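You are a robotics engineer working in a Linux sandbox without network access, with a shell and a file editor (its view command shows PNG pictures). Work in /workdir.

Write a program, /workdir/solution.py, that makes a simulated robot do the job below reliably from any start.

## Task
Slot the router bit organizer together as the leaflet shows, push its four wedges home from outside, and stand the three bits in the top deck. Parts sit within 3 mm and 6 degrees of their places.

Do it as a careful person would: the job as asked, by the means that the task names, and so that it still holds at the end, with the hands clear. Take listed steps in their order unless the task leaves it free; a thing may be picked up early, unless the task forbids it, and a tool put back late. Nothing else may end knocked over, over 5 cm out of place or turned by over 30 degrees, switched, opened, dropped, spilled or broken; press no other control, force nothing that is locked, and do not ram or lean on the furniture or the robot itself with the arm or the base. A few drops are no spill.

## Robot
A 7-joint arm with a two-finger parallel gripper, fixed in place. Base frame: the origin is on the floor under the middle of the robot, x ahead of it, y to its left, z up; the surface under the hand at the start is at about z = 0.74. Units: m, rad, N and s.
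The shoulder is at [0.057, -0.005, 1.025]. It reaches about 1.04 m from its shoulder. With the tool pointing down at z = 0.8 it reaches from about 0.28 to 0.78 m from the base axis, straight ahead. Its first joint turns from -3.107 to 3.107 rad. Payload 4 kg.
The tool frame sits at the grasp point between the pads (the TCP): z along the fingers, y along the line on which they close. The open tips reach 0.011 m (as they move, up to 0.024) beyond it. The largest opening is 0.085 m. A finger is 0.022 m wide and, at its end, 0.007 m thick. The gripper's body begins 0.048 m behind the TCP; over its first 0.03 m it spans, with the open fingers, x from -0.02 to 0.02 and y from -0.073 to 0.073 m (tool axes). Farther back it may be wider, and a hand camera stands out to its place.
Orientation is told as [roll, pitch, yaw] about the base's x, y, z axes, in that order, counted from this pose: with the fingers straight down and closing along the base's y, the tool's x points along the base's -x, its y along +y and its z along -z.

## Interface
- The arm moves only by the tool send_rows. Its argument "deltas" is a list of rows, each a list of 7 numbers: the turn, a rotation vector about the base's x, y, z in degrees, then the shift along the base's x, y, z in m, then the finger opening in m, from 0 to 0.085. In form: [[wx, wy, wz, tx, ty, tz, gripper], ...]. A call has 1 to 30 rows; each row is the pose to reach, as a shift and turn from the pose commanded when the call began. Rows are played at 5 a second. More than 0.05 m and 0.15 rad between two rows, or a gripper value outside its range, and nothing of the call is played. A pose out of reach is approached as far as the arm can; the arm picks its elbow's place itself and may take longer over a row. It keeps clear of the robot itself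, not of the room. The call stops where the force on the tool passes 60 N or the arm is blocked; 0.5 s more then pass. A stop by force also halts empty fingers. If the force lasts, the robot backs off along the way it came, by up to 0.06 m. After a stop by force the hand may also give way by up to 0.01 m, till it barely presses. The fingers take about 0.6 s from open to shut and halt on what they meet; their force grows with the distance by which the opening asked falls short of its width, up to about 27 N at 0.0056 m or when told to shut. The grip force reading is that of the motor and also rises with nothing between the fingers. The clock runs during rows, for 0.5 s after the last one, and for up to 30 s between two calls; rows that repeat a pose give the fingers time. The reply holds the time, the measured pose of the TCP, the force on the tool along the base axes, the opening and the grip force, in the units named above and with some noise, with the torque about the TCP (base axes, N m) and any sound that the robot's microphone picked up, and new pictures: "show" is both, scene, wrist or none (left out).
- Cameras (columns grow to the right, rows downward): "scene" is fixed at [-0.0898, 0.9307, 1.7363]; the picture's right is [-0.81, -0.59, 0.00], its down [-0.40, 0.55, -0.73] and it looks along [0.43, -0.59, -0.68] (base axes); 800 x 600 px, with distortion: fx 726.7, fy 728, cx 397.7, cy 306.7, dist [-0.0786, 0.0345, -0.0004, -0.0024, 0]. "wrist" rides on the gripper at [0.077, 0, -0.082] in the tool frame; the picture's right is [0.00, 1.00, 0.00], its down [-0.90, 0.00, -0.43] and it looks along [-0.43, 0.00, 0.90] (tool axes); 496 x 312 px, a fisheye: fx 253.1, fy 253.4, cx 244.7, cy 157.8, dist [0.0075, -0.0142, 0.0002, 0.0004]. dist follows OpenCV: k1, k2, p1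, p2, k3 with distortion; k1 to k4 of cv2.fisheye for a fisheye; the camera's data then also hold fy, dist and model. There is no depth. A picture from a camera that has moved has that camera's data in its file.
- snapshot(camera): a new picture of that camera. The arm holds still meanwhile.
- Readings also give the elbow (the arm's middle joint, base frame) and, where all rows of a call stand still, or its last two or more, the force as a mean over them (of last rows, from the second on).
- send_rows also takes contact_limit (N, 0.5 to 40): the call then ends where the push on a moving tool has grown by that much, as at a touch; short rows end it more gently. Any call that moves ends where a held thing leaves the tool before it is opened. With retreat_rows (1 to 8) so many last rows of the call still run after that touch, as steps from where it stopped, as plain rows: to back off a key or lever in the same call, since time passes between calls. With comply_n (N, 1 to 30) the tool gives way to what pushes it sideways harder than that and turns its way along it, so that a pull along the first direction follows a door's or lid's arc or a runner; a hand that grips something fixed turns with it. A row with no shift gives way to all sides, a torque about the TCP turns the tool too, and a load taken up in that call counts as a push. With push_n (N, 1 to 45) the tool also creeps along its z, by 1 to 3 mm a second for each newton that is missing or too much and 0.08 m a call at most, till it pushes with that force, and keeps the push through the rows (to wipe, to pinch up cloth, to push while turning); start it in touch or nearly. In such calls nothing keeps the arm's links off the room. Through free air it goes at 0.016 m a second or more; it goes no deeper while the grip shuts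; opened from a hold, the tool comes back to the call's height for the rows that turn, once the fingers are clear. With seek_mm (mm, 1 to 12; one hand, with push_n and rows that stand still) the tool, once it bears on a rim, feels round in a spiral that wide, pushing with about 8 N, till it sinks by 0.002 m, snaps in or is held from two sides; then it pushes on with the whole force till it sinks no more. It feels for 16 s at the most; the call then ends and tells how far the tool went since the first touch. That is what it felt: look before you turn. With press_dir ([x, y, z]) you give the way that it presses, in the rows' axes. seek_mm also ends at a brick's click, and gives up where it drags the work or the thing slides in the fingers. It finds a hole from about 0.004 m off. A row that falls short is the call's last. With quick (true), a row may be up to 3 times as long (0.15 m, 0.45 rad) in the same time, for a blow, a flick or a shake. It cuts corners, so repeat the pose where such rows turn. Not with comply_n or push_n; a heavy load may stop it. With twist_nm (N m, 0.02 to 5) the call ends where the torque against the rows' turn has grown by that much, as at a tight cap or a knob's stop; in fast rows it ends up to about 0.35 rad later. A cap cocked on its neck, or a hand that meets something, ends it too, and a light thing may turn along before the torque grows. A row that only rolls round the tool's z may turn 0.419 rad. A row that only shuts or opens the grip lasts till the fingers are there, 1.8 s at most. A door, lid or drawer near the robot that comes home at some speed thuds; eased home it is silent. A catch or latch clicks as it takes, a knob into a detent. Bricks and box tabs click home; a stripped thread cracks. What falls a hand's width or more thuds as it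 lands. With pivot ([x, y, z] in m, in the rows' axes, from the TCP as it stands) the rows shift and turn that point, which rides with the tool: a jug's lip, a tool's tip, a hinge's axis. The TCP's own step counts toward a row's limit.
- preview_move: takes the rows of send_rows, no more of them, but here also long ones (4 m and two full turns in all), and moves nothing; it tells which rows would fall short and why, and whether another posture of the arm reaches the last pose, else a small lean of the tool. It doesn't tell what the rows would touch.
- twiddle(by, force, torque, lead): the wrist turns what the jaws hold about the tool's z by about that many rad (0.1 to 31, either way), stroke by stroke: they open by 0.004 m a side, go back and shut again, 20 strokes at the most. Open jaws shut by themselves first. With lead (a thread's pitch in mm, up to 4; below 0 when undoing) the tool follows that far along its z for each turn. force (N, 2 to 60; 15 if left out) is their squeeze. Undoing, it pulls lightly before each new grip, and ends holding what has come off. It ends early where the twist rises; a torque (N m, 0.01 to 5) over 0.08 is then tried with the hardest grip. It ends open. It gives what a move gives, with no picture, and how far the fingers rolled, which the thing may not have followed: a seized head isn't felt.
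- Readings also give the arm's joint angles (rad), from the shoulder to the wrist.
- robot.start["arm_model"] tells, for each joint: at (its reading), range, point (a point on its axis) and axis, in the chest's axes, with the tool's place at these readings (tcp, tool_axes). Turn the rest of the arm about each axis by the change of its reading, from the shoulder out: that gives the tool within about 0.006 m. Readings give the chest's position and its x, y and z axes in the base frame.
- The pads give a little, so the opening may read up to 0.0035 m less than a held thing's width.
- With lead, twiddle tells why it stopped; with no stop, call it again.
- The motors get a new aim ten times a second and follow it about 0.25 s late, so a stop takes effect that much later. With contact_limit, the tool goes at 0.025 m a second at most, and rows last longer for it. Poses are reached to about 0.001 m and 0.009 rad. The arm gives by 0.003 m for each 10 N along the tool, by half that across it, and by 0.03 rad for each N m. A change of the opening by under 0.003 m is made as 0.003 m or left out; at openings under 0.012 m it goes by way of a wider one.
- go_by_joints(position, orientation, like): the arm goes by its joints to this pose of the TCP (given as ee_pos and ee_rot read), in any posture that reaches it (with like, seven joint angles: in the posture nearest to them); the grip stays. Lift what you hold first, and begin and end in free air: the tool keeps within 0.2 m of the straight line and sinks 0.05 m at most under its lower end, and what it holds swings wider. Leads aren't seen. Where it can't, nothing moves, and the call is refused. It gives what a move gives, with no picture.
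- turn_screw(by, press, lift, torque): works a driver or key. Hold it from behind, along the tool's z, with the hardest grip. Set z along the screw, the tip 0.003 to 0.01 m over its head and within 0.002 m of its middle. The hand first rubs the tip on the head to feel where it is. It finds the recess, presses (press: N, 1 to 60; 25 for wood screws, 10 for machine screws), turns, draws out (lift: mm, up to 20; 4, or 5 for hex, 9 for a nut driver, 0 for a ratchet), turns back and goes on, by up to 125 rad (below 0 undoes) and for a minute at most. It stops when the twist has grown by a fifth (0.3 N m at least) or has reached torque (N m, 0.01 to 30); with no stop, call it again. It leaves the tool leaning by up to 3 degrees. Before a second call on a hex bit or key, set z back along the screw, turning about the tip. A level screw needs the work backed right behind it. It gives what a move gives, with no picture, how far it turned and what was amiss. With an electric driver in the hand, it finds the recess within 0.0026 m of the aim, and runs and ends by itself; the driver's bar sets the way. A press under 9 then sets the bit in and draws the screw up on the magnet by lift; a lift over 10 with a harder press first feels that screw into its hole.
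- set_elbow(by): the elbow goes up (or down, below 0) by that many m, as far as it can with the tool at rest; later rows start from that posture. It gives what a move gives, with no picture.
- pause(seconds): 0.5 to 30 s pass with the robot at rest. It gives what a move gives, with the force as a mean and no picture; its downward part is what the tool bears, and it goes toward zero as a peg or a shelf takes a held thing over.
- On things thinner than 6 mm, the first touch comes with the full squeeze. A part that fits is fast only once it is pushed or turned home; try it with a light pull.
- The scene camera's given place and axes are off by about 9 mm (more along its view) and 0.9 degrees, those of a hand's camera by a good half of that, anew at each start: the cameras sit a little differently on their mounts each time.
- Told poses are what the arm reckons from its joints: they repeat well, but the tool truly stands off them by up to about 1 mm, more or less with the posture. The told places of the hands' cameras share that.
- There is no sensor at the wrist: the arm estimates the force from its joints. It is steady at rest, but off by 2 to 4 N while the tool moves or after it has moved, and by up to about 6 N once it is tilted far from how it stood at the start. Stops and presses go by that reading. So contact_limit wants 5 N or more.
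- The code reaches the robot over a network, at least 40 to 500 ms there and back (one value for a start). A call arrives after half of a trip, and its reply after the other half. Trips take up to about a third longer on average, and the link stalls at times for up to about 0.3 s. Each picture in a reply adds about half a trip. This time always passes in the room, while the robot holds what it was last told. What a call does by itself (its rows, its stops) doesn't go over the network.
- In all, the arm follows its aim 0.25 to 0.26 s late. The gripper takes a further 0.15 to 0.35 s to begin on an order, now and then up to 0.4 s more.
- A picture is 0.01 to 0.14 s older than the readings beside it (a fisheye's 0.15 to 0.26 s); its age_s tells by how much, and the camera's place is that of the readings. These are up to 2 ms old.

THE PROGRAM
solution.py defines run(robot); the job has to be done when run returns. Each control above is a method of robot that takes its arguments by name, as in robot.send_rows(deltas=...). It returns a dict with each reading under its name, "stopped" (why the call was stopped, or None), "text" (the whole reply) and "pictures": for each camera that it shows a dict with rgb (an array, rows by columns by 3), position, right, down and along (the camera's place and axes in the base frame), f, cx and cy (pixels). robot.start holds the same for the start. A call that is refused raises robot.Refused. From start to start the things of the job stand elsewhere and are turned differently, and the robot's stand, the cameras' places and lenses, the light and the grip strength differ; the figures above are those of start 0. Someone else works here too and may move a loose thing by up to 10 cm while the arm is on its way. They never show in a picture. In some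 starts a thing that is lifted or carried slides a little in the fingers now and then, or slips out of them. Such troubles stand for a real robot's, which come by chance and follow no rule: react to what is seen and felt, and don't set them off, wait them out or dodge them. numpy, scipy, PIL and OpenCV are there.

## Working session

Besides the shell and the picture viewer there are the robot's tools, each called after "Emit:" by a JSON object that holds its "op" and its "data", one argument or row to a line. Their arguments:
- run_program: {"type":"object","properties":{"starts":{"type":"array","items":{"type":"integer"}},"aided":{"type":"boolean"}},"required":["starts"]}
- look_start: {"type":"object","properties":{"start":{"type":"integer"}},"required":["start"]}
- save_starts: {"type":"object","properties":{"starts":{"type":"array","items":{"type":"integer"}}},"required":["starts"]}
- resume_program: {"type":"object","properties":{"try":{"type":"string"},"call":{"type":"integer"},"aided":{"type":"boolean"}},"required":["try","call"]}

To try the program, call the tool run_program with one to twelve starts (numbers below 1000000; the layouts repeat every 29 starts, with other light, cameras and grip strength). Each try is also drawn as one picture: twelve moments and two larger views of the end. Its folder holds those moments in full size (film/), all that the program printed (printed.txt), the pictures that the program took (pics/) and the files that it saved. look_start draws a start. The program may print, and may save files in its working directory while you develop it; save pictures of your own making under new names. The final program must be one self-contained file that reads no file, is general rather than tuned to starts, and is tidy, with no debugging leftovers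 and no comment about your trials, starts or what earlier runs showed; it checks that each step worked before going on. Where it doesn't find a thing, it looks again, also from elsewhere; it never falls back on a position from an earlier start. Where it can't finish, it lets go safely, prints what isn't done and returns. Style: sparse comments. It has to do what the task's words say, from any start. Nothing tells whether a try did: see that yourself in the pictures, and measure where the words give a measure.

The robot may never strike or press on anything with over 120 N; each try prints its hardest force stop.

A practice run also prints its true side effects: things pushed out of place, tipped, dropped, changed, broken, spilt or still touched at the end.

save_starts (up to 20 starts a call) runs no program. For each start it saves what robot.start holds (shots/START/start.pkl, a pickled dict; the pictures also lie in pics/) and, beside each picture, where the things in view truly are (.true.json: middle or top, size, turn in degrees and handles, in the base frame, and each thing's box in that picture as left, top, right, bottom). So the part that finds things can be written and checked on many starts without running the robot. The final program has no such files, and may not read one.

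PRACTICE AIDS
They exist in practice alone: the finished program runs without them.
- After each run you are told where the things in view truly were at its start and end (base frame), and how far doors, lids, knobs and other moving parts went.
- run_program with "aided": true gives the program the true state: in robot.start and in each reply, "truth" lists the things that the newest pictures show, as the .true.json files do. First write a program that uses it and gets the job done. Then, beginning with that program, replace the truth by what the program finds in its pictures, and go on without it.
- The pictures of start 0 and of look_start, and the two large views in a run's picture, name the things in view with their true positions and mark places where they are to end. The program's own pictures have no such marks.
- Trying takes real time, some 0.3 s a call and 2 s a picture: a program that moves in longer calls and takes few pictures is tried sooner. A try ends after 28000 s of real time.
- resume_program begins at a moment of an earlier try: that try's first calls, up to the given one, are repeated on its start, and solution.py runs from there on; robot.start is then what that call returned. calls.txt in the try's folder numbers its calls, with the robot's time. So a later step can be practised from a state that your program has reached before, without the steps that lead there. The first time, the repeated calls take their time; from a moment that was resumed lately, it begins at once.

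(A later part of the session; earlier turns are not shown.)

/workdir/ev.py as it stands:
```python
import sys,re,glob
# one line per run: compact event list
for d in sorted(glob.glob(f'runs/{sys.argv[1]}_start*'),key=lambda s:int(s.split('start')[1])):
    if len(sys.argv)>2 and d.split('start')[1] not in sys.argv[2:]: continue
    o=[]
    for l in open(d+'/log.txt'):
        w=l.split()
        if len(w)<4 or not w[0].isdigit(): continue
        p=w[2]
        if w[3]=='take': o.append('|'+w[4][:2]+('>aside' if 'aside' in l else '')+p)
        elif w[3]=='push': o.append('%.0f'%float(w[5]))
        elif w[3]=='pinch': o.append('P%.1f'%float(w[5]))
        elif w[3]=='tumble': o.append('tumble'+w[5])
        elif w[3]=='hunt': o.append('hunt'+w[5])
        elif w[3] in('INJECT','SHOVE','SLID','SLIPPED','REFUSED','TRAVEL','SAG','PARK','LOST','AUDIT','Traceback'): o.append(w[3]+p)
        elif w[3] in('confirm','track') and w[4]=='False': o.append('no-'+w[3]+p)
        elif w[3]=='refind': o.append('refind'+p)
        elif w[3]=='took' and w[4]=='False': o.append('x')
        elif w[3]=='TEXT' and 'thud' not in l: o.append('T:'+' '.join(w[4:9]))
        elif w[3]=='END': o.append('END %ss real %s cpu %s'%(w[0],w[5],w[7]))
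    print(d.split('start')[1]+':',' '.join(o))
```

```bash
cd /workdir; wc -l src/*.py; cat src/j_job.py
```

```text
    81 src/a_base.py
   142 src/b_shapes.py
    72 src/c_camera.py
   207 src/d_fit.py
    81 src/e_parts.py
   249 src/f_find.py
   163 src/f_hunt.py
   143 src/g_arm.py
   298 src/h_plan.py
   789 src/j_job.py
  2225 total


# ---------------------------------------------------------------- the job

class Failed(Exception):
    """The job can't go on."""


class Slipped(Exception):
    """The part is no longer between the fingers."""


SURE = 0.42
# What setting a part down and taking it again adds to a plan's cost.
REGRIP = 2.0
# From a wedge's end to the inner face of its post, once it is home.
PINCHED = 0.030
# Prior spreads of fits: three shifts, then three turns.
SIZES = np.repeat([MM, DEG], 3)
IN_HAND = SIZES * [0.8, 0.4, 1.5, 0.25, 0.4, 0.25]
GRIPPED = SIZES * [0.4, 0.4, 0.5, 0.25, 0.4, 0.25]
SLIDING = SIZES * [0.4, 0.4, 1.5, 0.25, 0.4, 0.25]
PIVOTING = SIZES * [0.5, 0.4, 0.5, 0.25, 1.0, 0.25]
AT_REST = SIZES * [0.8, 0.8, 0.5, 0.25, 0.25, 0.3]
PUSHED = SIZES * [3.2, 3.2, 0.5, 0.25, 0.25, 1.5]
PLAY = SIZES * [0.4, 0.4, 0.2, 0.1, 0.15, 0.3]
ASIDE = [(side * y, back) for y, back in ((0.055, 0.11), (0.04, 0.08), (0.03, BACK)) for side in (1, -1)]
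# The moves that flat pads leave to a part between them.
IN_PLANE = np.array([1, 0, 1, 0, 1, 0])


def on_mat(T):
    return flat(*T[:2, 3], TABLE + 13.7 * MM, heading(T))


def downward(hand):
    """The turn about the closing axis from the fingers' direction to straight down."""
    return np.arctan2(-hand[2, 0], -hand[2, 2])


def fit_mount(floor, views, guess):
    """The floor plate's pose and the camera's mount, fitted from a guess at the mount, with their score."""
    first = views[0]
    first.mount[:] = guess
    seen = floor.at(on_mat(first.pose @ inverse(first.told) @ floor.pose))
    fit = Fit([seen], [SIZES * [10, 10, 0.5, 0.3, 0.3, 3]], views, mount_spreads=SIZES * [4, 4, 7, 0.6, 0.6, 0.6],
              reaches=(10, 8, 5, 3, 2, 1.5))
    return (fit.matched / (fit.sighted + 4)).min(), (seen.pose, first.mount.copy())


class Job:
    def __init__(self, robot):
        self.robot, self.arm = robot, Arm(robot)
        self.mount = np.zeros(6)
        self.colour = np.array([130.0, 155.0, 130.0])
        self.steps = leaflet_steps()
        self.slots = [slot for step in self.steps for slot in step]
        self.floor = self.fallen = None
        self.held = self.seat = self.seeming = self.lean = None
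        self.loose, self.scenery, self.letdowns, self.unseen = [], [], [], []
        self.plan = Plan((-0.5, -1.0), (1.05, 1.0), 0.004)
        self.area = self.bare = None

    @property
    def built(self):
        return [self.floor] + [slot.body for slot in self.slots if slot.body] if self.floor else []

    @property
    def bodies(self):
        return self.built + self.loose + self.scenery

    def besides(self, *bodies):
        return [other for other in self.bodies if other not in bodies]

    def note(self, *a, **k):
        pass

    # ------------------------------------------------------------ looking

    def look(self):
        view = View(self.robot.snapshot(camera='wrist')['pictures']['wrist'], self.mount)
        view.hand = self.arm.pose
        view.covers = [hand_body(view.hand, self.arm.opening, self.held is not None)]
        colour = bench_colour(view)
        self.colour = self.colour if colour is None else colour
        view.tints = tints(view, self.colour)
        return view

    def cruise(self, T, opening):
        """Follow a route to a pose in free air, round whatever is known to be in the way."""
        arm = self.arm
        opening = arm.grip if opening is None or self.held else opening
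        load = (self.held.at(self.seat), self.plan.inland(self.area)) if self.held else ()
        poses = plan_route(Room(self.bodies), arm.aim, arm.joints[6], T, max(opening, arm.opening), *load) + [T] * 2
        arrived = arm.follow(poses, np.where(np.arange(len(poses)) < min(3, len(poses) - 2), arm.grip, opening))
        self.check_hold()
        return arrived

    def travel(self, T, opening=None):
        """Go to a pose in free air; where the elbow strays or the arm falls short, it's set right high up."""
        arm = self.arm
        for attempt in range(4):
            if self.cruise(T, opening) and (attempt or abs(arm.joints[2]) < 0.6):
                return True
            if arm.stopped:
                arm.nudge(0.04 * EZ)
            elif self.cruise(aloft(arm.aim), opening) or arm.pose[2, 3] > 0.96:
                arm.jump(aloft(T))
            self.check_hold()
        return False

    def vantage(self, point, distance, spin, lean):
        """A hand pose from which the camera has the point before it, clear of the fingers."""
        azimuth = np.arctan2(point[1], point[0] - SHOULDER[0])
        T = hand_pose((0, 0, 0), azimuth + spin - np.pi, lean)
        sight = rotation(-EY * 19 * DEG) @ EZ
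        T[:3, 3] = point - T[:3, :3] @ (distance * sight + LENS)
        return unpolar(reachable(polar(T, spin)))

    def views_of(self, point, distance, count=3):
        """Pictures of a point from different sides."""
        views, side = [], self.side
        for spin, lean in [(side, -15 * DEG), (0, 10 * DEG), (-side, -15 * DEG)][:count]:
            for more in (0, 0.04, 0.08, 0.14):
                T = self.vantage(point, distance + more, spin, lean)
                if posture(T)[1] > 0.05 and Room(self.bodies).hand_gap([T], OPEN, 0.03) > 0.025:
                    if self.travel(T, OPEN):
                        views.append(self.look())
                    break
        return views

    @property
    def side(self):
        return QUARTER if self.arm.joints[6] > 0 else -QUARTER

    def scan(self, radius=0.48, height=1.04):
        """Pictures all along the bench."""
        scene = View(self.robot.start['pictures']['scene'], np.zeros(6))
        colour = bench_colour(scene)
        scene.tints = tints(scene, self.colour if colour is None else colour)
        seen = scene.on_level(np.argwhere(membership(scene, 'bench')[::6, ::6] > 0.5)[:, ::-1] * 6.0, TABLE) - SHOULDER
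        seen = seen[np.hypot(seen[:, 0], seen[:, 1]) < 0.85]
        first, last = np.percentile(np.arctan2(seen[:, 1], seen[:, 0]), [1, 99]) if len(seen) > 100 else (-1.2, 1.4)
        azimuths = np.linspace(first + 0.12, last - 0.12, max(6, int((last - first) / 0.36)))
        now = polar(self.arm.pose, 0)[0]
        views, side = [], self.side
        for azimuth in azimuths if abs(now - first) < abs(now - last) else azimuths[::-1]:
            if self.travel(unpolar([azimuth, radius, height, side / 6, 0, side]), OPEN):
                views.append(self.look())
        return views

    def region(self, around, radius):
        """A plan and the part of it to search: round a point or else the bench, less where finds came to nothing."""
        plan, allowed = self.plan, self.area
        if radius < 0.5:
            plan = Plan(around[:2] - radius - 0.1, around[:2] + radius + 0.1, 0.004)
            allowed = np.linalg.norm(plan.xy - around[:2], axis=-1) < radius
        misses = sum(np.linalg.norm(plan.xy - place[:2], axis=-1) < 0.022 for place in self.letdowns)
        return plan, allowed & (misses < 2)

    def seek(self, body, views, count=1, around=None, radius=1.0, grounds=(TABLE + MM,)):
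        """Up to count bodies like this one in the views."""
        found, region = [], self.region(around, radius)
        for score, seen in search(body, views, self.besides(body), *region, 2 * count + 1, grounds):
            if score > SURE and all(np.linalg.norm(seen.middle - other.middle) > 0.012 for other in found):
                level_spin(seen)
                found.append(seen)
        return found[:count]

    def survey(self):
        views = self.scan()
        green = self.plan.mosaic(views, [membership(view, 'bench') for view in views], TABLE) > 0.5
        area = ndimage.binary_erosion(bench_area(green), iterations=3)
        area &= np.linalg.norm(self.plan.xy - SHOULDER[:2], axis=-1) < 0.92
        self.plan, self.area, self.bare = self.plan.cropped(area, green)
        found = self.seek(part('floor'), views) or self.seek(part('floor'), self.scan(0.56, 1.1))
        if not found:
            raise Failed('the floor plate was not found')
        self.floor = found[0]
        self.scenery = self.seek(part('leaflet'), views)
        views += self.calibrate()
        self.stock(views)

    def calibrate(self):
        """Find the hand camera's true mount from views of the floor plate from three sides."""
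        for attempt in range(4):
            views = self.views_of(self.floor.middle, 0.26 + 0.015 * attempt)
            if len(views) == 3:
                score, (T, mount) = best_pair(fit_mount(self.floor, views, np.r_[x, y, 0, 0, 0, 0] * MM)
                                              for x, y in itertools.product(range(-8, 9, 4), repeat=2))
                if score > 0.55:
                    self.floor.pose, self.mount[:] = T, mount
                    return views
            self.mount[:] = 0
            self.floor = (self.seek(self.floor, views[:1], 1, self.floor.middle, 0.25)
                          or self.seek(self.floor, self.scan()) or [self.floor])[0]
        raise Failed('the floor plate could not be measured')

    def stock(self, views):
        """Find the rack, the parts and the other things on the bench."""
        self.scenery = []
        racked = group([part('rack')] + [part('cheek', shift(x, 0, 0.014)) for x in (-0.03, 0.03)])
        for rack in self.seek(racked, views) or self.seek(racked, views + self.scan(0.56, 1.1)):
            T = flat(*rack.pose[:2, 3], TABLE, heading(rack.pose))
            self.scenery.append(part('rack', T))
            self.loose += [part('cheek', T @ shift(x, 0, 0.014)) for x in (-0.03, 0.03)]
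        for kind in ('deck', 'rail', 'block', 'leaflet', *BITS, 'wedge'):
            count = sum(slot.kind == kind for slot in self.slots)
            (self.loose if count else self.scenery).extend(self.seek(part(kind), views, max(count, 1)))
        if self.floor.pose[:2, 1] @ self.floor.pose[:2, 3] < 0:
            self.floor.pose = self.floor.pose @ turn(EZ, np.pi)

    def confirm(self, body, views, others=(), recent=1):
        """Refine a loose body in close views, trying other poses too; False if the recent ones don't show it."""
        known, last = self.besides(body), slice(-recent, None)
        lift, tilt = (0.7 * MM, DEG) if body.settled else (2 * MM, 3 * DEG)
        fits = [Fit([seen], [resting(seen, lift, tilt)], views, known, reaches=(6, 4, 2.5, 1.5))
                for seen in map(body.at, [body.pose, *others])]
        fit = max(fits, key=lambda each: each.mean(each.clarity) + 0.04 * (each is fits[0]))
        seen, colour = fit.bodies[0], 0.8
        if body.kind in COLOURS and recent == 1:
            colour = overlap(seen, views[last], [evidence(views[-1], body.kind, known)])
        score = fit.mean(fit.clarity, 2, last) * (1 + colour) / 2
        self.note('conf', s=np.r_[score, fit.mean(fit.weakest, 2, last), colour, fits.index(fit)] / 1e3)
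        if score < 0.37 or fit.mean(fit.weakest, 2, last) < 0.15:
            return len(views) > recent and self.confirm(body, views[last], recent=recent)
        body.pose = seen.pose
        level_spin(body)
        return True

    def locate(self, body, views, around, radius):
        """The body as it lies in the views, on the bench or on other things, or None."""
        if body.radius > 0.05:
            score, seen = hunt(body, views, self.bodies, around, radius)
            self.note('hunt', s=score / 1e3)
            if score > (0.52 if len(views) < 5 else SURE):
                return seen
        if body.kind in COLOURS:
            levels = [TABLE + MM] + [TABLE + z * MM for z in (13, 62, 96)]
            for grounds in (levels[:1], levels):
                for seen in self.seek(body, views, 1, around, radius, grounds):
                    return seen
        return self.rummage(body, views, around, radius) if body.radius < 0.05 else None

    def rummage(self, body, views, around, radius):
        """A small part that lies aslant, from a closer look at the likeliest patches of its colour, or None."""
        images = [evidence(view, body.kind, self.bodies, on_top=True) for view in views]
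        for centre in patches(views, images, *self.region(around, radius), 2 if len(views) < 5 else 3):
            close = self.views_of(centre, 0.22)
            images = [evidence(view, body.kind, self.bodies, on_top=True) for view in close]
            for point in patches(close, images, *self.region(centre, 0.04), 1) if len(close) > 1 else []:
                score, seen = tumble(body, close, images, self.bodies, point)
                self.note('tumble', s=score / 1e3, at=point)
                if score > SURE:
                    level_spin(seen)
                    return seen
            self.letdowns.append(centre)
        return None

    def refind(self, body):
        """Look for a body round where it was, then all over the bench; it is loose again if it is found."""
        self.loose = [other for other in self.loose if other is not body]
        around = np.r_[body.middle[:2], TABLE]
        views = self.views_of(around, 0.3)
        self.track(views)
        seen = self.locate(body, views, around, 0.27)
        if not seen and body.kind == 'cheek' and views:
            seen = self.confirm(body, views, lookalikes(body), recent=len(views)) and body
        for radius, stand in ((0.4, (0.48, 1.04)), (1.0, (0.6, 1.0))):
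            if not seen:
                views = views[:3] + self.scan(*stand)
                seen = self.locate(body, views, around, radius)
        if seen:
            body.pose, body.views = seen.pose, views
            self.loose.append(body)
        return bool(seen)

    def track(self, views, focus=(), shoved=False):
        """Refit the organizer as a whole, then the parts in focus within their play."""
        others = self.loose + self.scenery + ([self.held] if self.held else [])
        whole = group(self.built)

        def attempt(start, spreads, reaches, doubt):
            fit = Fit([whole.at(start)], [spreads], views, others, reaches=reaches, anchors=[on_mat(start)])
            return fit.mean(fit.weakest, 20) - doubt, fit.bodies[0].pose

        if not views:
            return False
        trials = [attempt(whole.pose, AT_REST, (2.5, 1.5), 0), attempt(whole.pose, PUSHED, (8, 5, 3, 1.5), 0.08)]
        if max(score for score, _ in trials) < (0.6 if shoved else 0.4):
            trials += [attempt(shift(x, y) @ whole.pose, PUSHED, (8, 5, 3, 1.5), 0.12)
                       for x, y in itertools.product(np.linspace(-0.018, 0.018, 5), repeat=2)]
        if max(score for score, _ in trials) < 0.4:
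            trials += [attempt(shift(x, y) @ whole.pose @ turn(EZ, yaw * DEG), PUSHED, (8, 5, 3, 1.5), 0.12)
                       for yaw in (-5, 5) for x, y in itertools.product((-0.009, 0, 0.009), repeat=2)]
< truncated lines 307-507 >
...   self.arm.nudge(-0.012 * goal.way, 0.005)
            elif self.track([view], goal.slot.parents, pushed):
                return self.goal_now(goal)
            else:
                self.arm.nudge(-goal.way * max(0, goal.travel + 0.012 - self.shortfall(goal)), 0.005)
                self.relocate()
                self.bring(self.goal_now(goal))
        return None

    def bring(self, goal):
        self.travel(shift(z=0.02) @ goal.before(0.012) @ inverse(self.seat))

    def shortfall(self, goal):
        self.check_hold()
        return (goal.pose[:3, 3] - self.held.pose[:3, 3]) @ goal.way

    def swaying(self, poses, axes, width):
        """The poses with a swing or a spiral added, across the floor plate's axes, that ends in the middle."""
        count, R = len(poses), self.floor.pose[:3, :3]
        phase = np.arange(1, count + 1)[:, None] * np.pi / 3 + [0, QUARTER][:len(axes)]
        size = width * np.minimum(np.linspace(0.5, 1.2, count), np.arange(count)[::-1] / 2)[:, None]
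        return [pose(T[:3, 3] + R @ [x, y, 0], rotation(EZ * yaw) @ T[:3, :3])
                for T, (x, y, yaw) in zip(poses, size * np.sin(phase) @ axes)]

    def push(self, goal, start):
        """Push on from the start pose till the part is stopped or a little past its goal.

        A long part would only turn in the fingers if one end caught, so it sways as it passes each rim.
        """
        short = (goal.pose - start @ self.seat)[:3, 3] @ goal.way
        poses = [start] * 2
        for depth, axes in goal.slot.rims if self.held.kind in ('rail', 'deck') else []:
            if short > depth + 3 * MM:
                steps = np.linspace(1.5, -4, 20)[:, None] * MM + depth
                zone = self.swaying([pose(move) @ start for move in (short - steps) * goal.way], axes, 1.3 * MM)
                poses += between(poses[-1], zone[0], 0.003) + zone[1:]
        if self.held.kind == 'red bit' and short > 20 * MM:
            # Its head only just clears a wedge's tip, so its shank is slid down the far side of the hole.
            poses += between(start, pose(goal.way * (short - 16 * MM)) @ start, 0.003)
            start = pose(self.floor.pose[:3, 0] * MM) @ start
            poses += between(poses[-1], pose(goal.way * (short - 10 * MM)) @ start, 0.003)
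        end = pose(goal.way * (short + 3 * MM - goal.slot.left)) @ start
        self.arm.follow(poses + between(poses[-1], end, 0.003) + [end], contact_limit=10)
        self.note('push', short=self.shortfall(goal), off=self.floor.pose[:3, :3].T @ (self.held.pose - goal.pose)[:3, 3],
                      rot=rotvec(inverse(goal.pose) @ self.held.pose) / DEG / 1e3)
        return self.shortfall(goal)

    def wiggle(self, goal, width):
        """Bear lightly on the rim that has caught the part, and feel from side to side."""
        short = self.shortfall(goal)
        axes = next((axes for depth, axes in goal.slot.rims[::-1] if short < depth + 3 * MM), goal.slot.rims[0][1])
        poses = [pose(depth * MM * goal.way) @ self.arm.aim for depth in np.linspace(-0.5, 2.1, 29)]
        self.arm.follow(self.swaying(poses, axes, width))
        self.check_hold()

    def insert(self, goal):
        """Bring the held part to its slot and push it in; False if it won't go."""
        arm, left, pushed, tried = self.arm, goal.slot.left, False, False
        lift = shift(z=0.7 * MM * (self.held.kind == 'wedge'))
        self.bring(goal)
        for attempt in range(10):
            tried = tried or pushed
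            goal = self.sight(goal, tried)
            if not goal:
                return False
            astray, short = goal.miss(self.held)
            self.note('miss', astray=astray, short=short)
            deep = short < left + min(8 * MM, 0.4 * (goal.travel - left))
            if pushed and deep and astray < 3 * MM + self.held.radius / 25:
                return True
            hover = lift @ goal.before(0.004) @ inverse(self.seat)
            distance, angle = apart(arm.pose, hover)
            pushed = distance < 3 * MM and angle < DEG
            if pushed:
                short, width = self.push(goal, hover), 1.4 * MM
                while short > left + 3 * MM and width < 3 * MM:
                    self.wiggle(goal, width)
                    before, short = short, self.push(goal, arm.aim)
                    width += 0.7 * MM * (before - short < 4 * MM)
            else:
                arm.glide(hover, 0.004, contact_limit=8)
                sag = self.shortfall(Goal(goal.pose))
                if self.held.kind == 'wedge' and self.shortfall(goal) > goal.travel and 2 * MM < sag < 12 * MM:
                    self.note('SAG', sag=sag)
                    self.seat = inverse(arm.pose) @ shift(z=-sag) @ self.held.pose
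            self.check_hold()
        return False

    def inspect(self, body, goal, opening):
        """Measure a part that has just been let go in its slot; a wedge is measured as it is pushed home."""
        if goal.slot.left:
            return
        views = [self.look()]
        if self.stand_off(backed(self.arm.aim, -BACK), opening, ASIDE):
            views.append(self.look())
        self.track(views, goal.slot.parents)
        body.pose = self.goal_now(goal).pose
        if not self.confirm(body, views, recent=len(views)):
            self.refind(body)

    def pinch_home(self, slot, body, short):
        """Push a wedge in from outside, with the other finger behind its post; how far short it then is."""
        arm, width = self.arm, PINCHED + short
        body.pose = self.frame(slot) @ slot.place @ shift(short)
        grips = either_way([(22 - width / 2 / MM, 0, 15)], EX, width / MM, 0, 4)
        grasp = plan_grasp(body, [Goal(body.pose)], self.bodies, grips=grips)
        if not (grasp and self.travel(backed(body.pose @ grasp.seat, BACK), grasp.opening)):
            return short
        self.track([self.look()], slot.parents)
        home = self.frame(slot) @ slot.place
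        if self.reach_in(home @ shift(short) @ grasp.seat, grasp.opening):
            gaps = np.repeat(np.linspace(short, 0, int(short / 0.004) + 1), 2)
            arm.follow([home @ shift((short + gap) / 2) @ grasp.seat for gap in gaps], gaps + PINCHED + 3 * MM)
            arm.glide(home @ shift(short / 2) @ grasp.seat)
            arm.fingers(0)
            short = arm.opening - PINCHED
        self.note('pinch', opening=arm.opening)
        self.back_out(max(arm.opening, PINCHED) + 0.012)
        body.pose = home @ shift(short)
        return short

    def adopt(self, slots):
        """Count a part that is in one of the slots as built, a wedge once it is home; False if there's none."""
        for slot, body in itertools.product(slots, self.loose):
            if body.kind == slot.kind:
                astray, short = min(goal.miss(body) for goal in slot_goals(slot, self.frame(slot)))
                if self.engaged(slot, body) and slot.left:
                    short = self.pinch_home(slot, body, max(short, 0))
                    if short < -2 * MM:
                        self.refind(body)
                elif abs(short) > 3 * MM or astray > (5 if body.kind in BITS else 3) * MM:
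                    continue
                self.note('adopt', slot.name, astray=astray, short=short)
                if abs(short) < (2 if slot.left else 3) * MM:
                    self.loose.remove(body)
                    body.pose, slot.body = self.frame(slot) @ slot.place, body
                return True
        return False

    def engaged(self, slot, body):
        """Whether a body is at least part of the way into a slot, going by its middle alone."""
        offset = apply(self.frame(slot) @ slot.place, (body.low + body.high) / 2) - body.middle
        way = self.floor.pose[:3, :3] @ slot.way
        return np.linalg.norm(np.cross(offset, way)) < 9 * MM and -6 * MM < offset @ way < slot.travel - 2 * MM

    def plan_way(self, body, goals, others, limit, halts):
        """The first grasp of a way to a goal on which the body is set down so many times, or None.

        It is stood upright at the last halt and laid down at the one before; an earlier one only moves it.
        """
        if not halts:
            return plan_grasp(body, goals, others + [body], min(limit, 25))
        best, as_is = None, [pose((0, 0, 0), body.pose[:3, :3])]
        for rest in (STANDINGS.get(body.kind, [UPRIGHT]), LAYINGS.get(body.kind, ON_SIDES[:1]), as_is)[halts - 1]:
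            stops = list(self.stops(body, others, rest))
            stops += self.rack_stops(body, others) if halts == 1 and body.kind == 'rail' else []
            for attempt in range(8):
                grasp = plan_grasp(body, stops, others + [body], limit - REGRIP * halts ** 2)
                if not grasp:
                    break
                T = grasp.goal.pose
                stops = [stop for stop in stops
                         if apart(stop.pose, T)[1] > 0.1 or halts == 1 and stop is not grasp.goal]
                if halts == 1 and body.kind == 'deck':
                    T = flat(*T[:2, 3], TABLE, heading(T))
                onward = self.plan_way(body.at(T), goals, others, limit - REGRIP - grasp.cost, halts - 1)
                if onward:
                    grasp.cost += REGRIP + onward.cost
                    best, limit = grasp, grasp.cost - halts ** 2
        return best

    def wanted(self, slots):
        """The loose parts for these slots, or just a large one that lies against the organizer."""
        bodies = [body for body in self.loose if body.kind in [slot.kind for slot in slots]]
        organizer = cKDTree(np.vstack([body.cloud for body in self.built]))
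        return [body for body in bodies if body.radius > 0.05 and body.cloud[:, 2].max() > TABLE + 0.02
                and organizer.query(body.cloud)[0].min() < 4 * MM] or bodies

    def choose(self, slots):
        """The body and grasp that serve one of the slots best; a fallen part comes first, as it may be in the way."""
        goals = {body: [goal for slot in slots if slot.kind == body.kind for goal in slot_goals(slot, self.frame(slot))]
                 for body in self.wanted(slots)}
        for bodies in ([body for body in goals if body is self.fallen], goals):
            best, limit = None, 70
            for halts, worth in enumerate((0, 5, 12, 69)):
                for body in bodies:
                    grasp = limit > worth and self.plan_way(body, goals[body], self.besides(body), limit, halts)
                    if grasp:
                        best, limit = (body, grasp), grasp.cost
            if best:
                return best
        return None, None

    def free_up(self, slots):
        """Look again at a part for which there's no grasp; if it still has none, push it into the open."""
        for body in self.wanted(slots):
            if body.doubts < 6:
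                body.doubts += 1
                shove = body.doubts > 1 and plan_shove(body, self.bodies, self.plan.inland(self.area))
                if shove and self.travel(backed(shove[0], BACK), 0):
                    self.note('SHOVE')
                    if self.reach_in(shove[0], 0):
                        self.arm.glide(shove[1], 0.005, contact_limit=8)
                    self.back_out(0)
                return self.refind(body)
        raise Failed(f'the {slots[0].kind} lies where it cannot be gripped')

    def fetch(self, kinds):
        """Look all over for a missing part, at last also where finds came to nothing before."""
        for attempt in range(2):
            if any(self.refind(part(kind, self.floor.pose)) for kind in kinds):
                return
            self.letdowns.clear()
        raise Failed(f'the {kinds[0]} was not found')

    def fill(self, slots):
        """Work towards filling one of the slots."""
        if self.adopt(slots):
            return
        if not self.wanted(slots):
            return self.fetch(sorted({slot.kind for slot in slots}))
        body, grasp = self.choose(slots)
        if not grasp:
            return self.free_up(slots)
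        goal, origin = grasp.goal, Goal(body.pose)
        try:
            if not self.take(body, grasp):
                return
            if not goal.slot:
                self.set_down(goal, grasp.release)
            elif self.insert(goal):
                self.let_go(grasp.release)
                self.inspect(body, self.goal_now(goal), grasp.release)
            else:
                self.note('PARK')
                self.arm.nudge(-goal.way * max(0, goal.travel + 0.012 - self.shortfall(goal)), 0.005)
                self.set_down(origin, grasp.opening)
        except Failed:
            self.set_down(origin, grasp.opening)
            raise
        except Slipped:
            self.note('SLIPPED')
            self.held, self.fallen = None, body
            self.arm.fingers(grasp.release)
            self.arm.glide(backed(self.arm.aim, BACK), 0.012)
            if goal.slot and self.engaged(goal.slot, body):
                self.loose.append(body)
                self.inspect(body, goal, grasp.release)
            else:
                self.refind(body)

    def audit(self):
        """Look the organizer over; the bits count as loose until they are found in their places again."""
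        views = self.views_of(self.floor.middle + 0.06 * EZ, 0.24)
        if not self.track(views):
            views = self.relocate()
        joined = [slot for slot in self.slots if slot.kind not in BITS]
        fit = Fit([slot.body for slot in joined], [PLAY] * len(joined), views, self.bodies, reaches=(2.5, 1.5))
        self.unseen = [slot for slot, clarity, sighted in zip(joined, fit.clarity, fit.sighted)
                       if clarity @ sighted < 0.33 * sighted.sum()]
        for slot in self.steps[-1]:
            body, slot.body = slot.body, None
            self.loose.append(body)
            if not self.confirm(body, views, recent=len(views)):
                self.refind(body)

    def build(self):
        for step in self.steps:
            for attempt in itertools.count():
                slots = [slot for slot in step if not slot.body]
                if not slots:
                    break
                if attempt > 16 + 6 * len(step):
                    raise Failed(f'the {slots[0].name} would not go in')
                self.fill(slots)

    def withdraw(self):
        here = polar(self.arm.aim, self.arm.joints[6])
        self.travel(unpolar([here[0], 0.48, 1.05, 0, 0, self.side]), OPEN)


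def run(robot):
    job = Job(robot)
    try:
        job.survey()
        job.build()
        job.audit()
        job.build()
    except (Failed, Slipped) as reason:
        print(f'Stopped: {reason}.')
    job.held = None
    job.withdraw()
    missing = [slot.name for slot in job.slots if not slot.body or slot in job.unseen]
    print('Not done: ' + ', '.join(missing) if missing else 'The organizer is built and the bits stand in it.')
```

```bash
cd /workdir; sed -n 300,510p src/j_job.py
```

```text
        self.carry_along(T)
        if focus:
            Fit([slot.body for slot in focus], [PLAY] * len(focus), views, others + self.built, reaches=(2.5, 1.5),
                anchors=[self.frame(slot) @ slot.place for slot in focus])
        return True

    def carry_along(self, T):
        """Take the floor plate to be at T, with all that is built on it."""
        change = T @ inverse(self.floor.pose)
        for body in self.built:
            body.pose = change @ body.pose

    def relocate(self):
        """Find the organizer again after it has been shifted; the views that show it."""
        views = self.views_of(self.floor.middle, 0.3)
        if not self.track(views):
            score, seen = hunt(self.floor, views + self.scan(), self.loose + self.scenery, self.floor.middle, 0.3)
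            T = min((on_mat(seen.pose) @ half for half in HALF_TURNS), key=lambda T: apart(T, self.floor.pose)[1])
            self.carry_along(T if score > 0.3 else self.floor.pose)
            views = self.views_of(self.floor.middle, 0.3)
            if not self.track(views):
                raise Failed('the organizer was lost from sight')
        return views

    def frame(self, slot):
        """The floor plate's pose as the places that this slot bears on tell it."""
        if not slot.parents:
            return self.floor.pose
        points = np.array([np.r_[parent.place[0, 3] if len(slot.parents) > 1 else slot.place[0, 3], slot.place[1:3, 3]]
                           for parent in slot.parents])
        back = inverse(self.floor.pose)
        true = np.array([apply(back @ parent.body.pose @ inverse(parent.place), point)
                         for parent, point in zip(slot.parents, points)])
        yaw = np.arctan2(*(true[-1] - true[0])[1::-1]) if len(points) > 1 else 0
        return self.floor.pose @ flat(*true.mean(0), yaw) @ pose(-points.mean(0))

    # ------------------------------------------------------------ holding

    def check_hold(self):
        if self.held:
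            self.held.pose = self.arm.pose @ self.seat
            if self.arm.opening < 0.005 or 'left the tool' in (self.arm.stopped or ''):
                raise Slipped(f'the {self.held.kind} slipped')

    def fit_held(self, view, seat, spreads, frame=np.eye(4)):
        """How clearly the held part shows near a seat, and its change from there (tool frame)."""
        solids = [Placed(solid, inverse(frame) @ seat) for solid in self.held.solids]
        held = Body(self.held.kind, solids, view.hand @ frame)
        fit = Fit([held], [spreads], [view], self.built, reaches=(4, 2.5, 1.5))
        return fit.clarity[0, 0], inverse(view.hand) @ held.pose @ inverse(frame)

    def watch_hold(self, view, pushed=False):
        """Follow the part where it has slid down the pads, or turned on them under a push; False if it's not made out.

        A wedge shows too little between the fingers; its height is felt instead.
        """
        if self.held.kind == 'wedge':
            return True
        large, now = self.held.radius > 0.05, downward(view.hand)
        pads = shift(z=0.012)
        starts = [(pads, np.eye(4), GRIPPED, 0.02 if pushed else 0.06)]
        starts += [(pads @ turn(EY, lean), shift(z=slide * MM), SLIDING, 0)
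                   for slide in range(3, 49 if large else 16, 3)
                   for lean in np.linspace(now, self.lean, 1 + int(abs(now - self.lean) / 0.25))]
        starts += [(pads, turn(EY, angle * DEG), PIVOTING, 0) for angle in range(-14, 15, 2) if pushed and large]
        trials = []
        for frame, move, spreads, bonus in starts:
            start = frame @ move @ inverse(frame)
            score, change = self.fit_held(view, start @ self.seeming, spreads, frame)
            trials.append((score + bonus, twist(untwist(change @ start) * IN_PLANE)))
        score, change = best_pair(trials)
        self.note('inhand', d=untwist(change) / SIZES / 1e3, s=np.array([trials[0][0], score]) / 1e3)
        if score > SURE and moved(change @ self.seat, self.seat, self.held) > 1.8 * MM:
            self.note('SLID')
            self.seat, self.seeming = change @ self.seat, change @ self.seeming
        self.check_hold()
        return score > SURE

    def stand_off(self, T, opening, offsets):
        """Go to the first free one of some places beside and behind a hand pose."""
        room = Room(self.bodies)
        stands = [(T @ shift(y=y, z=-back), width) for y, back in offsets for width in (OPEN, max(0.06, opening))]
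        free = (stand for stand in stands
                if posture(stand[0])[1] > 0.1 and room.hand_gap(stand[:1], stand[1], 0.01) > 0.007)
        return self.travel(*next(free, (backed(T, BACK), opening)))

    def approach(self, body, grasp):
        """Look at a body from the side and from above; the views, or None if it has to be planned for anew.

        One view doesn't tell the place of a body that leans, so those in which it was found are kept.
        """
        planned, views = body.pose, [] if body.settled else body.views
        for offsets in (ASIDE, [(0, BACK)]):
            if not self.stand_off(body.pose @ grasp.seat, grasp.opening, offsets):
                return None
            views.append(self.look())
            if not self.confirm(body, views, lookalikes(body)):
                self.letdowns.append(body.middle)
                self.refind(body)
                return None
            if moved(planned, body.pose, body) > 0.008 or apart(planned, body.pose)[1] > 6 * DEG:
                return None
        return views

    def reach_in(self, T, opening):
        arm = self.arm
        arm.fingers(opening)
        if arm.glide(backed(T, 0.03), contact_limit=10):
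            arm.glide(T, 0.005, contact_limit=8)
        return apart(arm.pose, T)[0] < 3 * MM

    def back_out(self, opening):
        self.arm.fingers(opening)
        self.arm.glide(backed(self.arm.aim, BACK), 0.012)

    def take(self, body, grasp):
        """Grip a body and lift it; False if it has to be planned for anew."""
        arm = self.arm
        views = self.approach(body, grasp)
        if not views:
            return False
        hand, body.views = body.pose @ grasp.seat, []
        if self.reach_in(hand, grasp.opening) and self.confirm(body, views + [self.look()]):
            offset = untwist(inverse(arm.pose) @ body.pose @ grasp.seat) * IN_PLANE
            arm.fingers(0)
            if -0.004 < arm.opening - grasp.width < 0.002:
                self.held, self.seat, self.lean = body, twist(offset) @ inverse(grasp.seat), downward(arm.pose)
                score, change = self.fit_held(self.look(), self.seat, IN_HAND)
                self.note('gripped', d=untwist(change) / SIZES / 1e3, s=score / 1e3)
                if score > 0.3:
                    self.seeming, self.seat = change @ self.seat, twist(untwist(change) * (1 - IN_PLANE)) @ self.seat
                    self.loose.remove(body)
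                    self.letdowns.clear()
                    arm.nudge(0.025 * EZ, 0.008)
                    self.check_hold()
                    return True
                self.held = None
        body.missed.append(hand)
        self.back_out(grasp.opening)
        return False

    def let_go(self, opening):
        self.check_hold()
        self.loose.append(self.held)
        self.held = None
        self.back_out(opening)

    def stops(self, body, others, rest):
        """Goals that set the body down on bare bench, in all headings, near it and within easy reach."""
        plan = self.plan
        cloud = np.vstack([other.cloud[::3, :2] for other in others])
        free = self.bare & self.area & (cKDTree(cloud).query(plan.xy, distance_upper_bound=0.005)[0] > 0.005)
        space = (ndimage.distance_transform_edt(free) * plan.cell).astype(np.float32)
        way = (np.linalg.norm(plan.xy - body.middle[:2], axis=-1)
               + 3 * np.maximum(np.abs(np.linalg.norm(plan.xy, axis=-1) - 0.55) - 0.07, 0))
        for yaw in np.arange(8) * np.pi / 4:
            there = body.at(turn(EZ, yaw) @ rest)
            footprint = plan.stencil(there.cloud[:, :2] - there.middle[:2], body.radius) > 0
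            clear = cv2.erode(space, footprint.astype(np.uint8))
            cost = np.where(clear > 0.008, way + 12 * np.maximum(0.045 - clear, 0), np.inf)
            for _ in range(3):
                if cost.min() < np.inf:
                    spot = plan.xy.reshape(-1, 2)[cost.argmin()]
                    cost[np.linalg.norm(plan.xy - spot, axis=-1) < 0.1] = np.inf
                    yield Goal(pose(np.r_[spot - there.middle[:2], TABLE - there.cloud[:, 2].min()]) @ there.pose)

    def rack_stops(self, body, others):
        """Goals that stand the rail across the empty rack, where a finger has room below its notch."""
        box = np.array([[body.low, body.high]])
        return [Goal(T, seat=-14 * MM) for rack in others if rack.kind == 'rack' and rack.pose[2, 2] > 0.9
                for y, yaw in itertools.product((-0.06, 0, 0.06), np.arange(8) * np.pi / 4)
                for T in [rack.pose @ flat(0, y, 14 * MM, yaw)] if abs(np.sin(yaw)) < 0.9
                and Room([other for other in others if other is not rack]).gap(T, box, 0.01) > 0.006]

    def set_down(self, goal, opening):
        body = self.held
        self.travel(goal.before(0.035) @ inverse(self.seat))
        self.watch_hold(self.look())
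        if self.arm.glide(goal.before(0.012) @ inverse(self.seat), 0.005, contact_limit=8):
            self.arm.glide(goal.before(-0.0015) @ inverse(self.seat), 0.002, contact_limit=7)
        self.let_go(opening)
        body.pose = shift(z=max(0, TABLE - body.cloud[:, 2].min())) @ body.pose
        level_spin(body)
        if body.radius > 0.05 and np.abs(body.pose[2, :3]).max() < 0.95:
            self.refind(body)

    # ------------------------------------------------------------ fitting a part

    def goal_now(self, goal):
        return min(slot_goals(goal.slot, self.frame(goal.slot)), key=lambda g: apart(g.pose, goal.pose)[1])

    def sight(self, goal, pushed):
        """Look at the held part and its slot; the goal as it stands now, or None if the part isn't made out."""
        for attempt in range(3):
            view = self.look()
            if not self.watch_hold(view, pushed or attempt > 0):
                self.arm.nudge(-0.012 * goal.way, 0.005)
            elif self.track([view], goal.slot.parents, pushed):
                return self.goal_now(goal)
            else:
                self.arm.nudge(-goal.way * max(0, goal.travel + 0.012 - self.shortfall(goal)), 0.005)
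                self.relocate()
                self.bring(self.goal_now(goal))
        return None

    def bring(self, goal):
        self.travel(shift(z=0.02) @ goal.before(0.012) @ inverse(self.seat))

    def shortfall(self, goal):
        self.check_hold()
        return (goal.pose[:3, 3] - self.held.pose[:3, 3]) @ goal.way
```

```bash
cd /workdir; sh ev2.sh 027 99 103 98 101; ls runs/027_start99 | head -30; cat ev2.sh; cat inject.py; cat rv.py | head -50
```

```text
98: |chp18 INJ22 hunt0.5 no-confirmp25 hunt0.57 refindp31 |wep75 INJ79 tumble0.71 refindp85 |we>asidep85 |we>asidep90 refindp114 |rep122 INJ126 refindp129 |re>asidep129 |re>asidep134 |rep139 INJ143 refindp146 |re>asidep146 x |re>asidep147 x |re>asidep149 x |re>asidep150 |re>asidep155 INJ159 refindp174 refindp207 refindp222 END 1374s real 1489 cpu 265
99: |dep36 INJ40 hunt0.69 refindp43 |dep52 INJ56 hunt0.67 refindp59 |de>asidep59 no-confirmp61 no-confirmp61 hunt0.68 refindp64 x |de>asidep64 no-confirmp66 no-confirmp66 hunt0.69 refindp69 x |de>asidep69 no-confirmp71 no-confirmp71 hunt0.69 refindp74 x |de>asidep74 no-confirmp76 no-confirmp76 hunt0.69 refindp79 x |de>asidep79 no-confirmp81 no-confirmp81 hunt0.68 refindp84 x |de>asidep84 no-confirmp86 no-confirmp86 hunt0.68 refindp89 x |de>asidep89 no-confirmp91 no-confirmp91 hunt0.68 refindp94 x |de>asidep94 no-confirmp96 no-confirmp96 hunt0.69 refindp99 x |de>asidep99 no-confirmp101 no-confirmp101 hunt0.68 refindp104 x |de>asidep104 no-confirmp106 no-confirmp106 hunt0.68 refindp109 x |de>asidep109 no-confirmp111 no-confirmp111 hunt0.68 refindp114 x |de>asidep114 no-confirmp116 no-confirmp116 hunt0.68 refindp119 x |de>asidep119 no-confirmp121 no-confirmp121 hunt0.67 refindp124 x |de>asidep124 no-confirmp126 no-confirmp126 hunt0.69 refindp129 x |de>asidep129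 no-confirmp131 no-confirmp131 hunt0.67 refindp134 x |de>asidep134 no-confirmp136 no-confirmp136 hunt0.67 refindp139 x |de>asidep139 no-confirmp141 no-confirmp141 hunt0.68 refindp144 x |de>asidep144 no-confirmp146 no-confirmp146 hunt0.68 refindp149 x |de>asidep149 no-confirmp151 no-confirmp151 hunt0.68 refindp154 x |de>asidep154 no-confirmp156 no-confirmp156 hunt0.67 refindp159 x |de>asidep159 no-confirmp161 no-confirmp161 hunt0.68 refindp164 x |de>asidep164 no-confirmp166 no-confirmp166 hunt0.67 refindp169 x END 1160s real 1199 cpu 229
101: |chp18 INJ22 hunt0.56 refindp25 |chp25 INJ29 hunt0.44 no-confirmp32 hunt0.5 refindp38 |ch>asidep38 |ch>asidep43 |wep92 INJ96 refindp99 |wep107 INJ111 refindp114 |rep148 INJ152 tumble0.18 tumble0.1 tumble0.11 tumble0.26 refindp185 tumble0.12 tumble0.24 refindp212 tumble0.11 tumble0.17 tumble0.07 tumble0.42 refindp242 END 1350s real 1546 cpu 262
103: |chp9 INJ13 hunt0.25 no-confirmp16 hunt0.6 refindp22 |chp22 INJ26 hunt0.19 no-confirmp29 hunt0.22 hunt0.26 refindp41 |chp41 INJ45 hunt0.62 refindp48 |chp48 INJ52 hunt0.72 refindp55 |ch>asidep55 SLIDp60 hunt0.2 no-confirmp72 hunt0.41 hunt0.28 refindp84 hunt0.26 no-confirmp87 hunt0.29 hunt0.25 refindp99 END 545s real 733 cpu 156
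calls.txt
dev.pkl
film
film.png
log.txt
pics
printed.txt
solution.py
python ev.py "$@" | sed -E 's/\|(ch|ra|de|re|ye|bl)p[0-9]+ -?[0-3] //g; s/\|wep[0-9]+ 1[1-4] P29\.[3-9] //g; s/INJECTp[0-9]+ SLIPPEDp/INJ/g'
_I = dict(rng=None, armed=False, left=5, p=0.3)
def _arm_drop(j, *a, **k):
    if _I['rng'] is None: _I['rng'] = np.random.default_rng(int(j.robot.start['pictures']['scene']['rgb'].sum()))
    _I['armed'] = bool(j.held) and _I['left'] > 0 and _I['rng'].random() < _I['p']
_wrap(Job, 'travel', _arm_drop)
_plain = _Robot.__getattr__
def _faulty(self, n):
    f = _plain(self, n)
    def g(**k):
        if n == 'send_rows' and _I['armed']:
            _I['armed'] = False; _I['left'] -= 1
            rows = k['deltas']; cut = int(_I['rng'].integers(0, max(1, len(rows) - 3)))
            rows = rows[:cut] + [r[:6] + [0.06] for r in rows[cut:cut + 4]]
            _say('  INJECT', cut, len(k['deltas']))
            r = dict(f(deltas=rows)); r['stopped'] = 'the held thing left the tool'
            return r
        return f(**k)
    return g
_Robot.__getattr__ = _faulty
from dev import *
def run_views(run):
    D=pickle.load(open(f'runs/{run}/dev.pkl','rb')); F=[f for f in sorted(glob.glob(f'runs/{run}/pics/*wrist.png'),key=lambda f:int(f.split('/')[-1].split('_')[0]))][-len(D['looks']):]
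    return D,F
def get(D,F,i,nxt=True):
    l=D['looks'][i]; p=json.load(open(F[i][:-3]+'json')); p['rgb']=cv2.imread(F[i])[:,:,::-1].copy()
    n=D['looks'][min(i+1,len(F)-1)] if nxt else l
    v=View(p,np.array(n['mount'])); v.hand=l['hand']
    v.covers=[hand_body(v.hand,l['opening'],bool(l['held']))]; v.tints=tints(v,np.array(l['colour']))
    kinds=[s.kind for st in leaflet_steps() for s in st]
    built=([part('floor',np.array(n['floor']))] if n['floor'] else [])+[part(k,np.array(T)) for k,T in zip(kinds,n['slots']) if T]
    loose=[part(k,np.array(T)) for k,T in n['loose']]; sc=[part(k,np.array(T)) for k,T in n['scenery']]
    h=n['held'] if l['held'] and n['held'] else l['held']; held=[part(h[0],v.hand@np.array(h[1]))] if h else []
    return v,built,loose,sc,held
if __name__=='__main__':
    D,F=run_views(sys.argv[1]); ims=[]; sc=float(sys.argv[4]) if len(sys.argv)>4 else 1; raw=len(sys.argv)>5
    for i in eval(sys.argv[2]):
        v,a,b,c,d=get(D,F,i); im=overlay(v,a+b+c+d,sc=sc,crop=False) if not raw else cv2.resize(v.rgb[::-1,::-1,::-1],None,fx=sc,fy=sc,interpolation=cv2.INTER_CUBIC); cv2.putText(im,str(i+1),(5,20),0,.6,(0,0,255),2); ims.append(im)
    grid(ims,int(sys.argv[3]),'v/a.jpg')
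```

View /workdir/runs/027_start99/film.png

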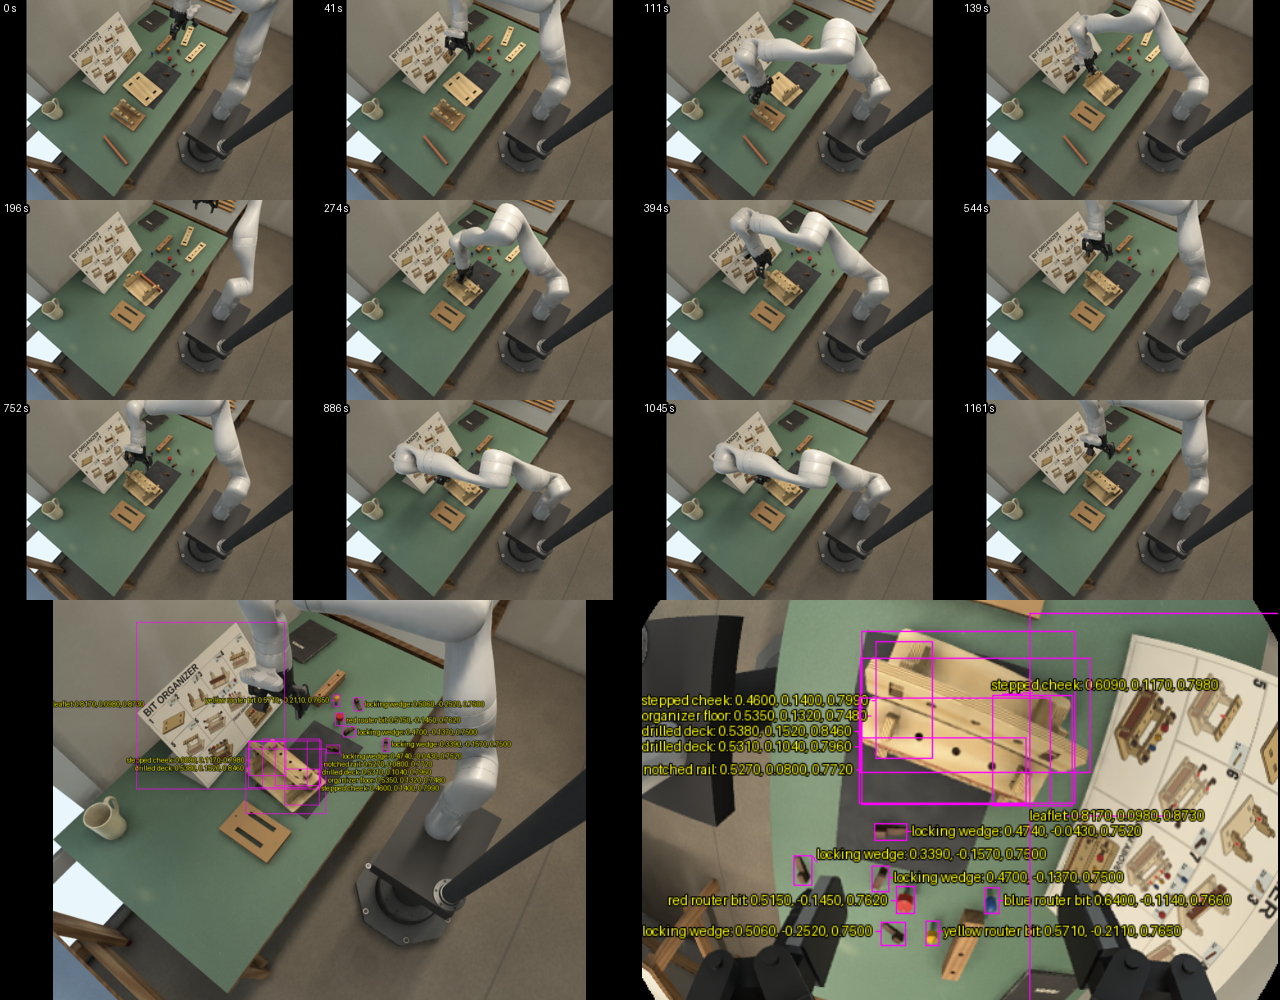

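```bash
cd /workdir; python rv.py 027_start99 "[56,57,58,59,60,61]" 3 1; grep -n -A25 "INJECT" runs/027_start99/log.txt | sed -n 28,70p | cut -c1-170
```

```text
148:308 c151 p56   INJECT 18 23
149-313 c152 p56    SLIPPED F [-0.6  1.4  0.4]
150-332 c161 p58   jump [ 0.09  0.54 -0.04  1.25 -0.24  1.42  1.83]
151-334 c163 p59    trk s [0.66 0.66 2.  ] F 0
152-334 c163 p59   track True [-0.33 -0.16  0.07  0.03  0.08  0.06]
153-334 c163 p59    hunt s 0.67 F 0
154-334 c163 p59   refind deck True [538. 153. 846.] [ 0.    0.82 -0.57]
155-334 c163 p59 FILL 10 ['top deck']
156-334 c163 p59  take deck [538. 153. 846.] cost 9.3 lean 35 open 30/24 seat [21.  26.5  6. ] -> aside
157-350 c166 p59   jump [ 0.64  0.8   0.02  0.92  0.42  1.86 -0.75]
158-351 c168 p60    conf s [0.62 0.8  0.85 0.  ] F 0
159-351 c168 p60   confirm True [ 0.01 -0.04  0.07  0.04 -0.01 -0.01] z 823.7
160-354 c170 p61    conf s [0.35 0.04 0.82 0.  ] F 0
161-354 c170 p61    conf s [0.34 0.03 0.62 0.  ] F 0
162-354 c170 p61   confirm False [0. 0. 0. 0. 0. 0.] z 823.7
163-354 c170 p61   confirm False [0. 0. 0. 0. 0. 0.] z 823.7
164-371 c177 p63   jump [ 0.1   0.52  0.02  1.28 -0.27  1.41  1.85]
165-373 c179 p64    trk s [0.64 0.64 2.  ] F 0
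166-373 c179 p64   track True [-0.17 -0.18 -0.1  -0.1   0.03  0.  ]
167-373 c179 p64    hunt s 0.68 F 0
168-373 c179 p64   refind deck True [538. 153. 846.] [-0.   -0.82 -0.57]
169-373 c179 p64  took False opening 85.0
170-373 c179 p64 FILL 11 ['top deck']
171-373 c179 p64  take deck [538. 153. 846.] cost 9.3 lean 35 open 30/24 seat [-21.  -26.5   6. ] -> aside
172-383 c181 p65    conf s [0.62 0.88 0.72 0.  ] F 0
173-383 c181 p65   confirm True [-0.09  0.05  0.01  0.08  0.03 -0.07] z 824.1
```

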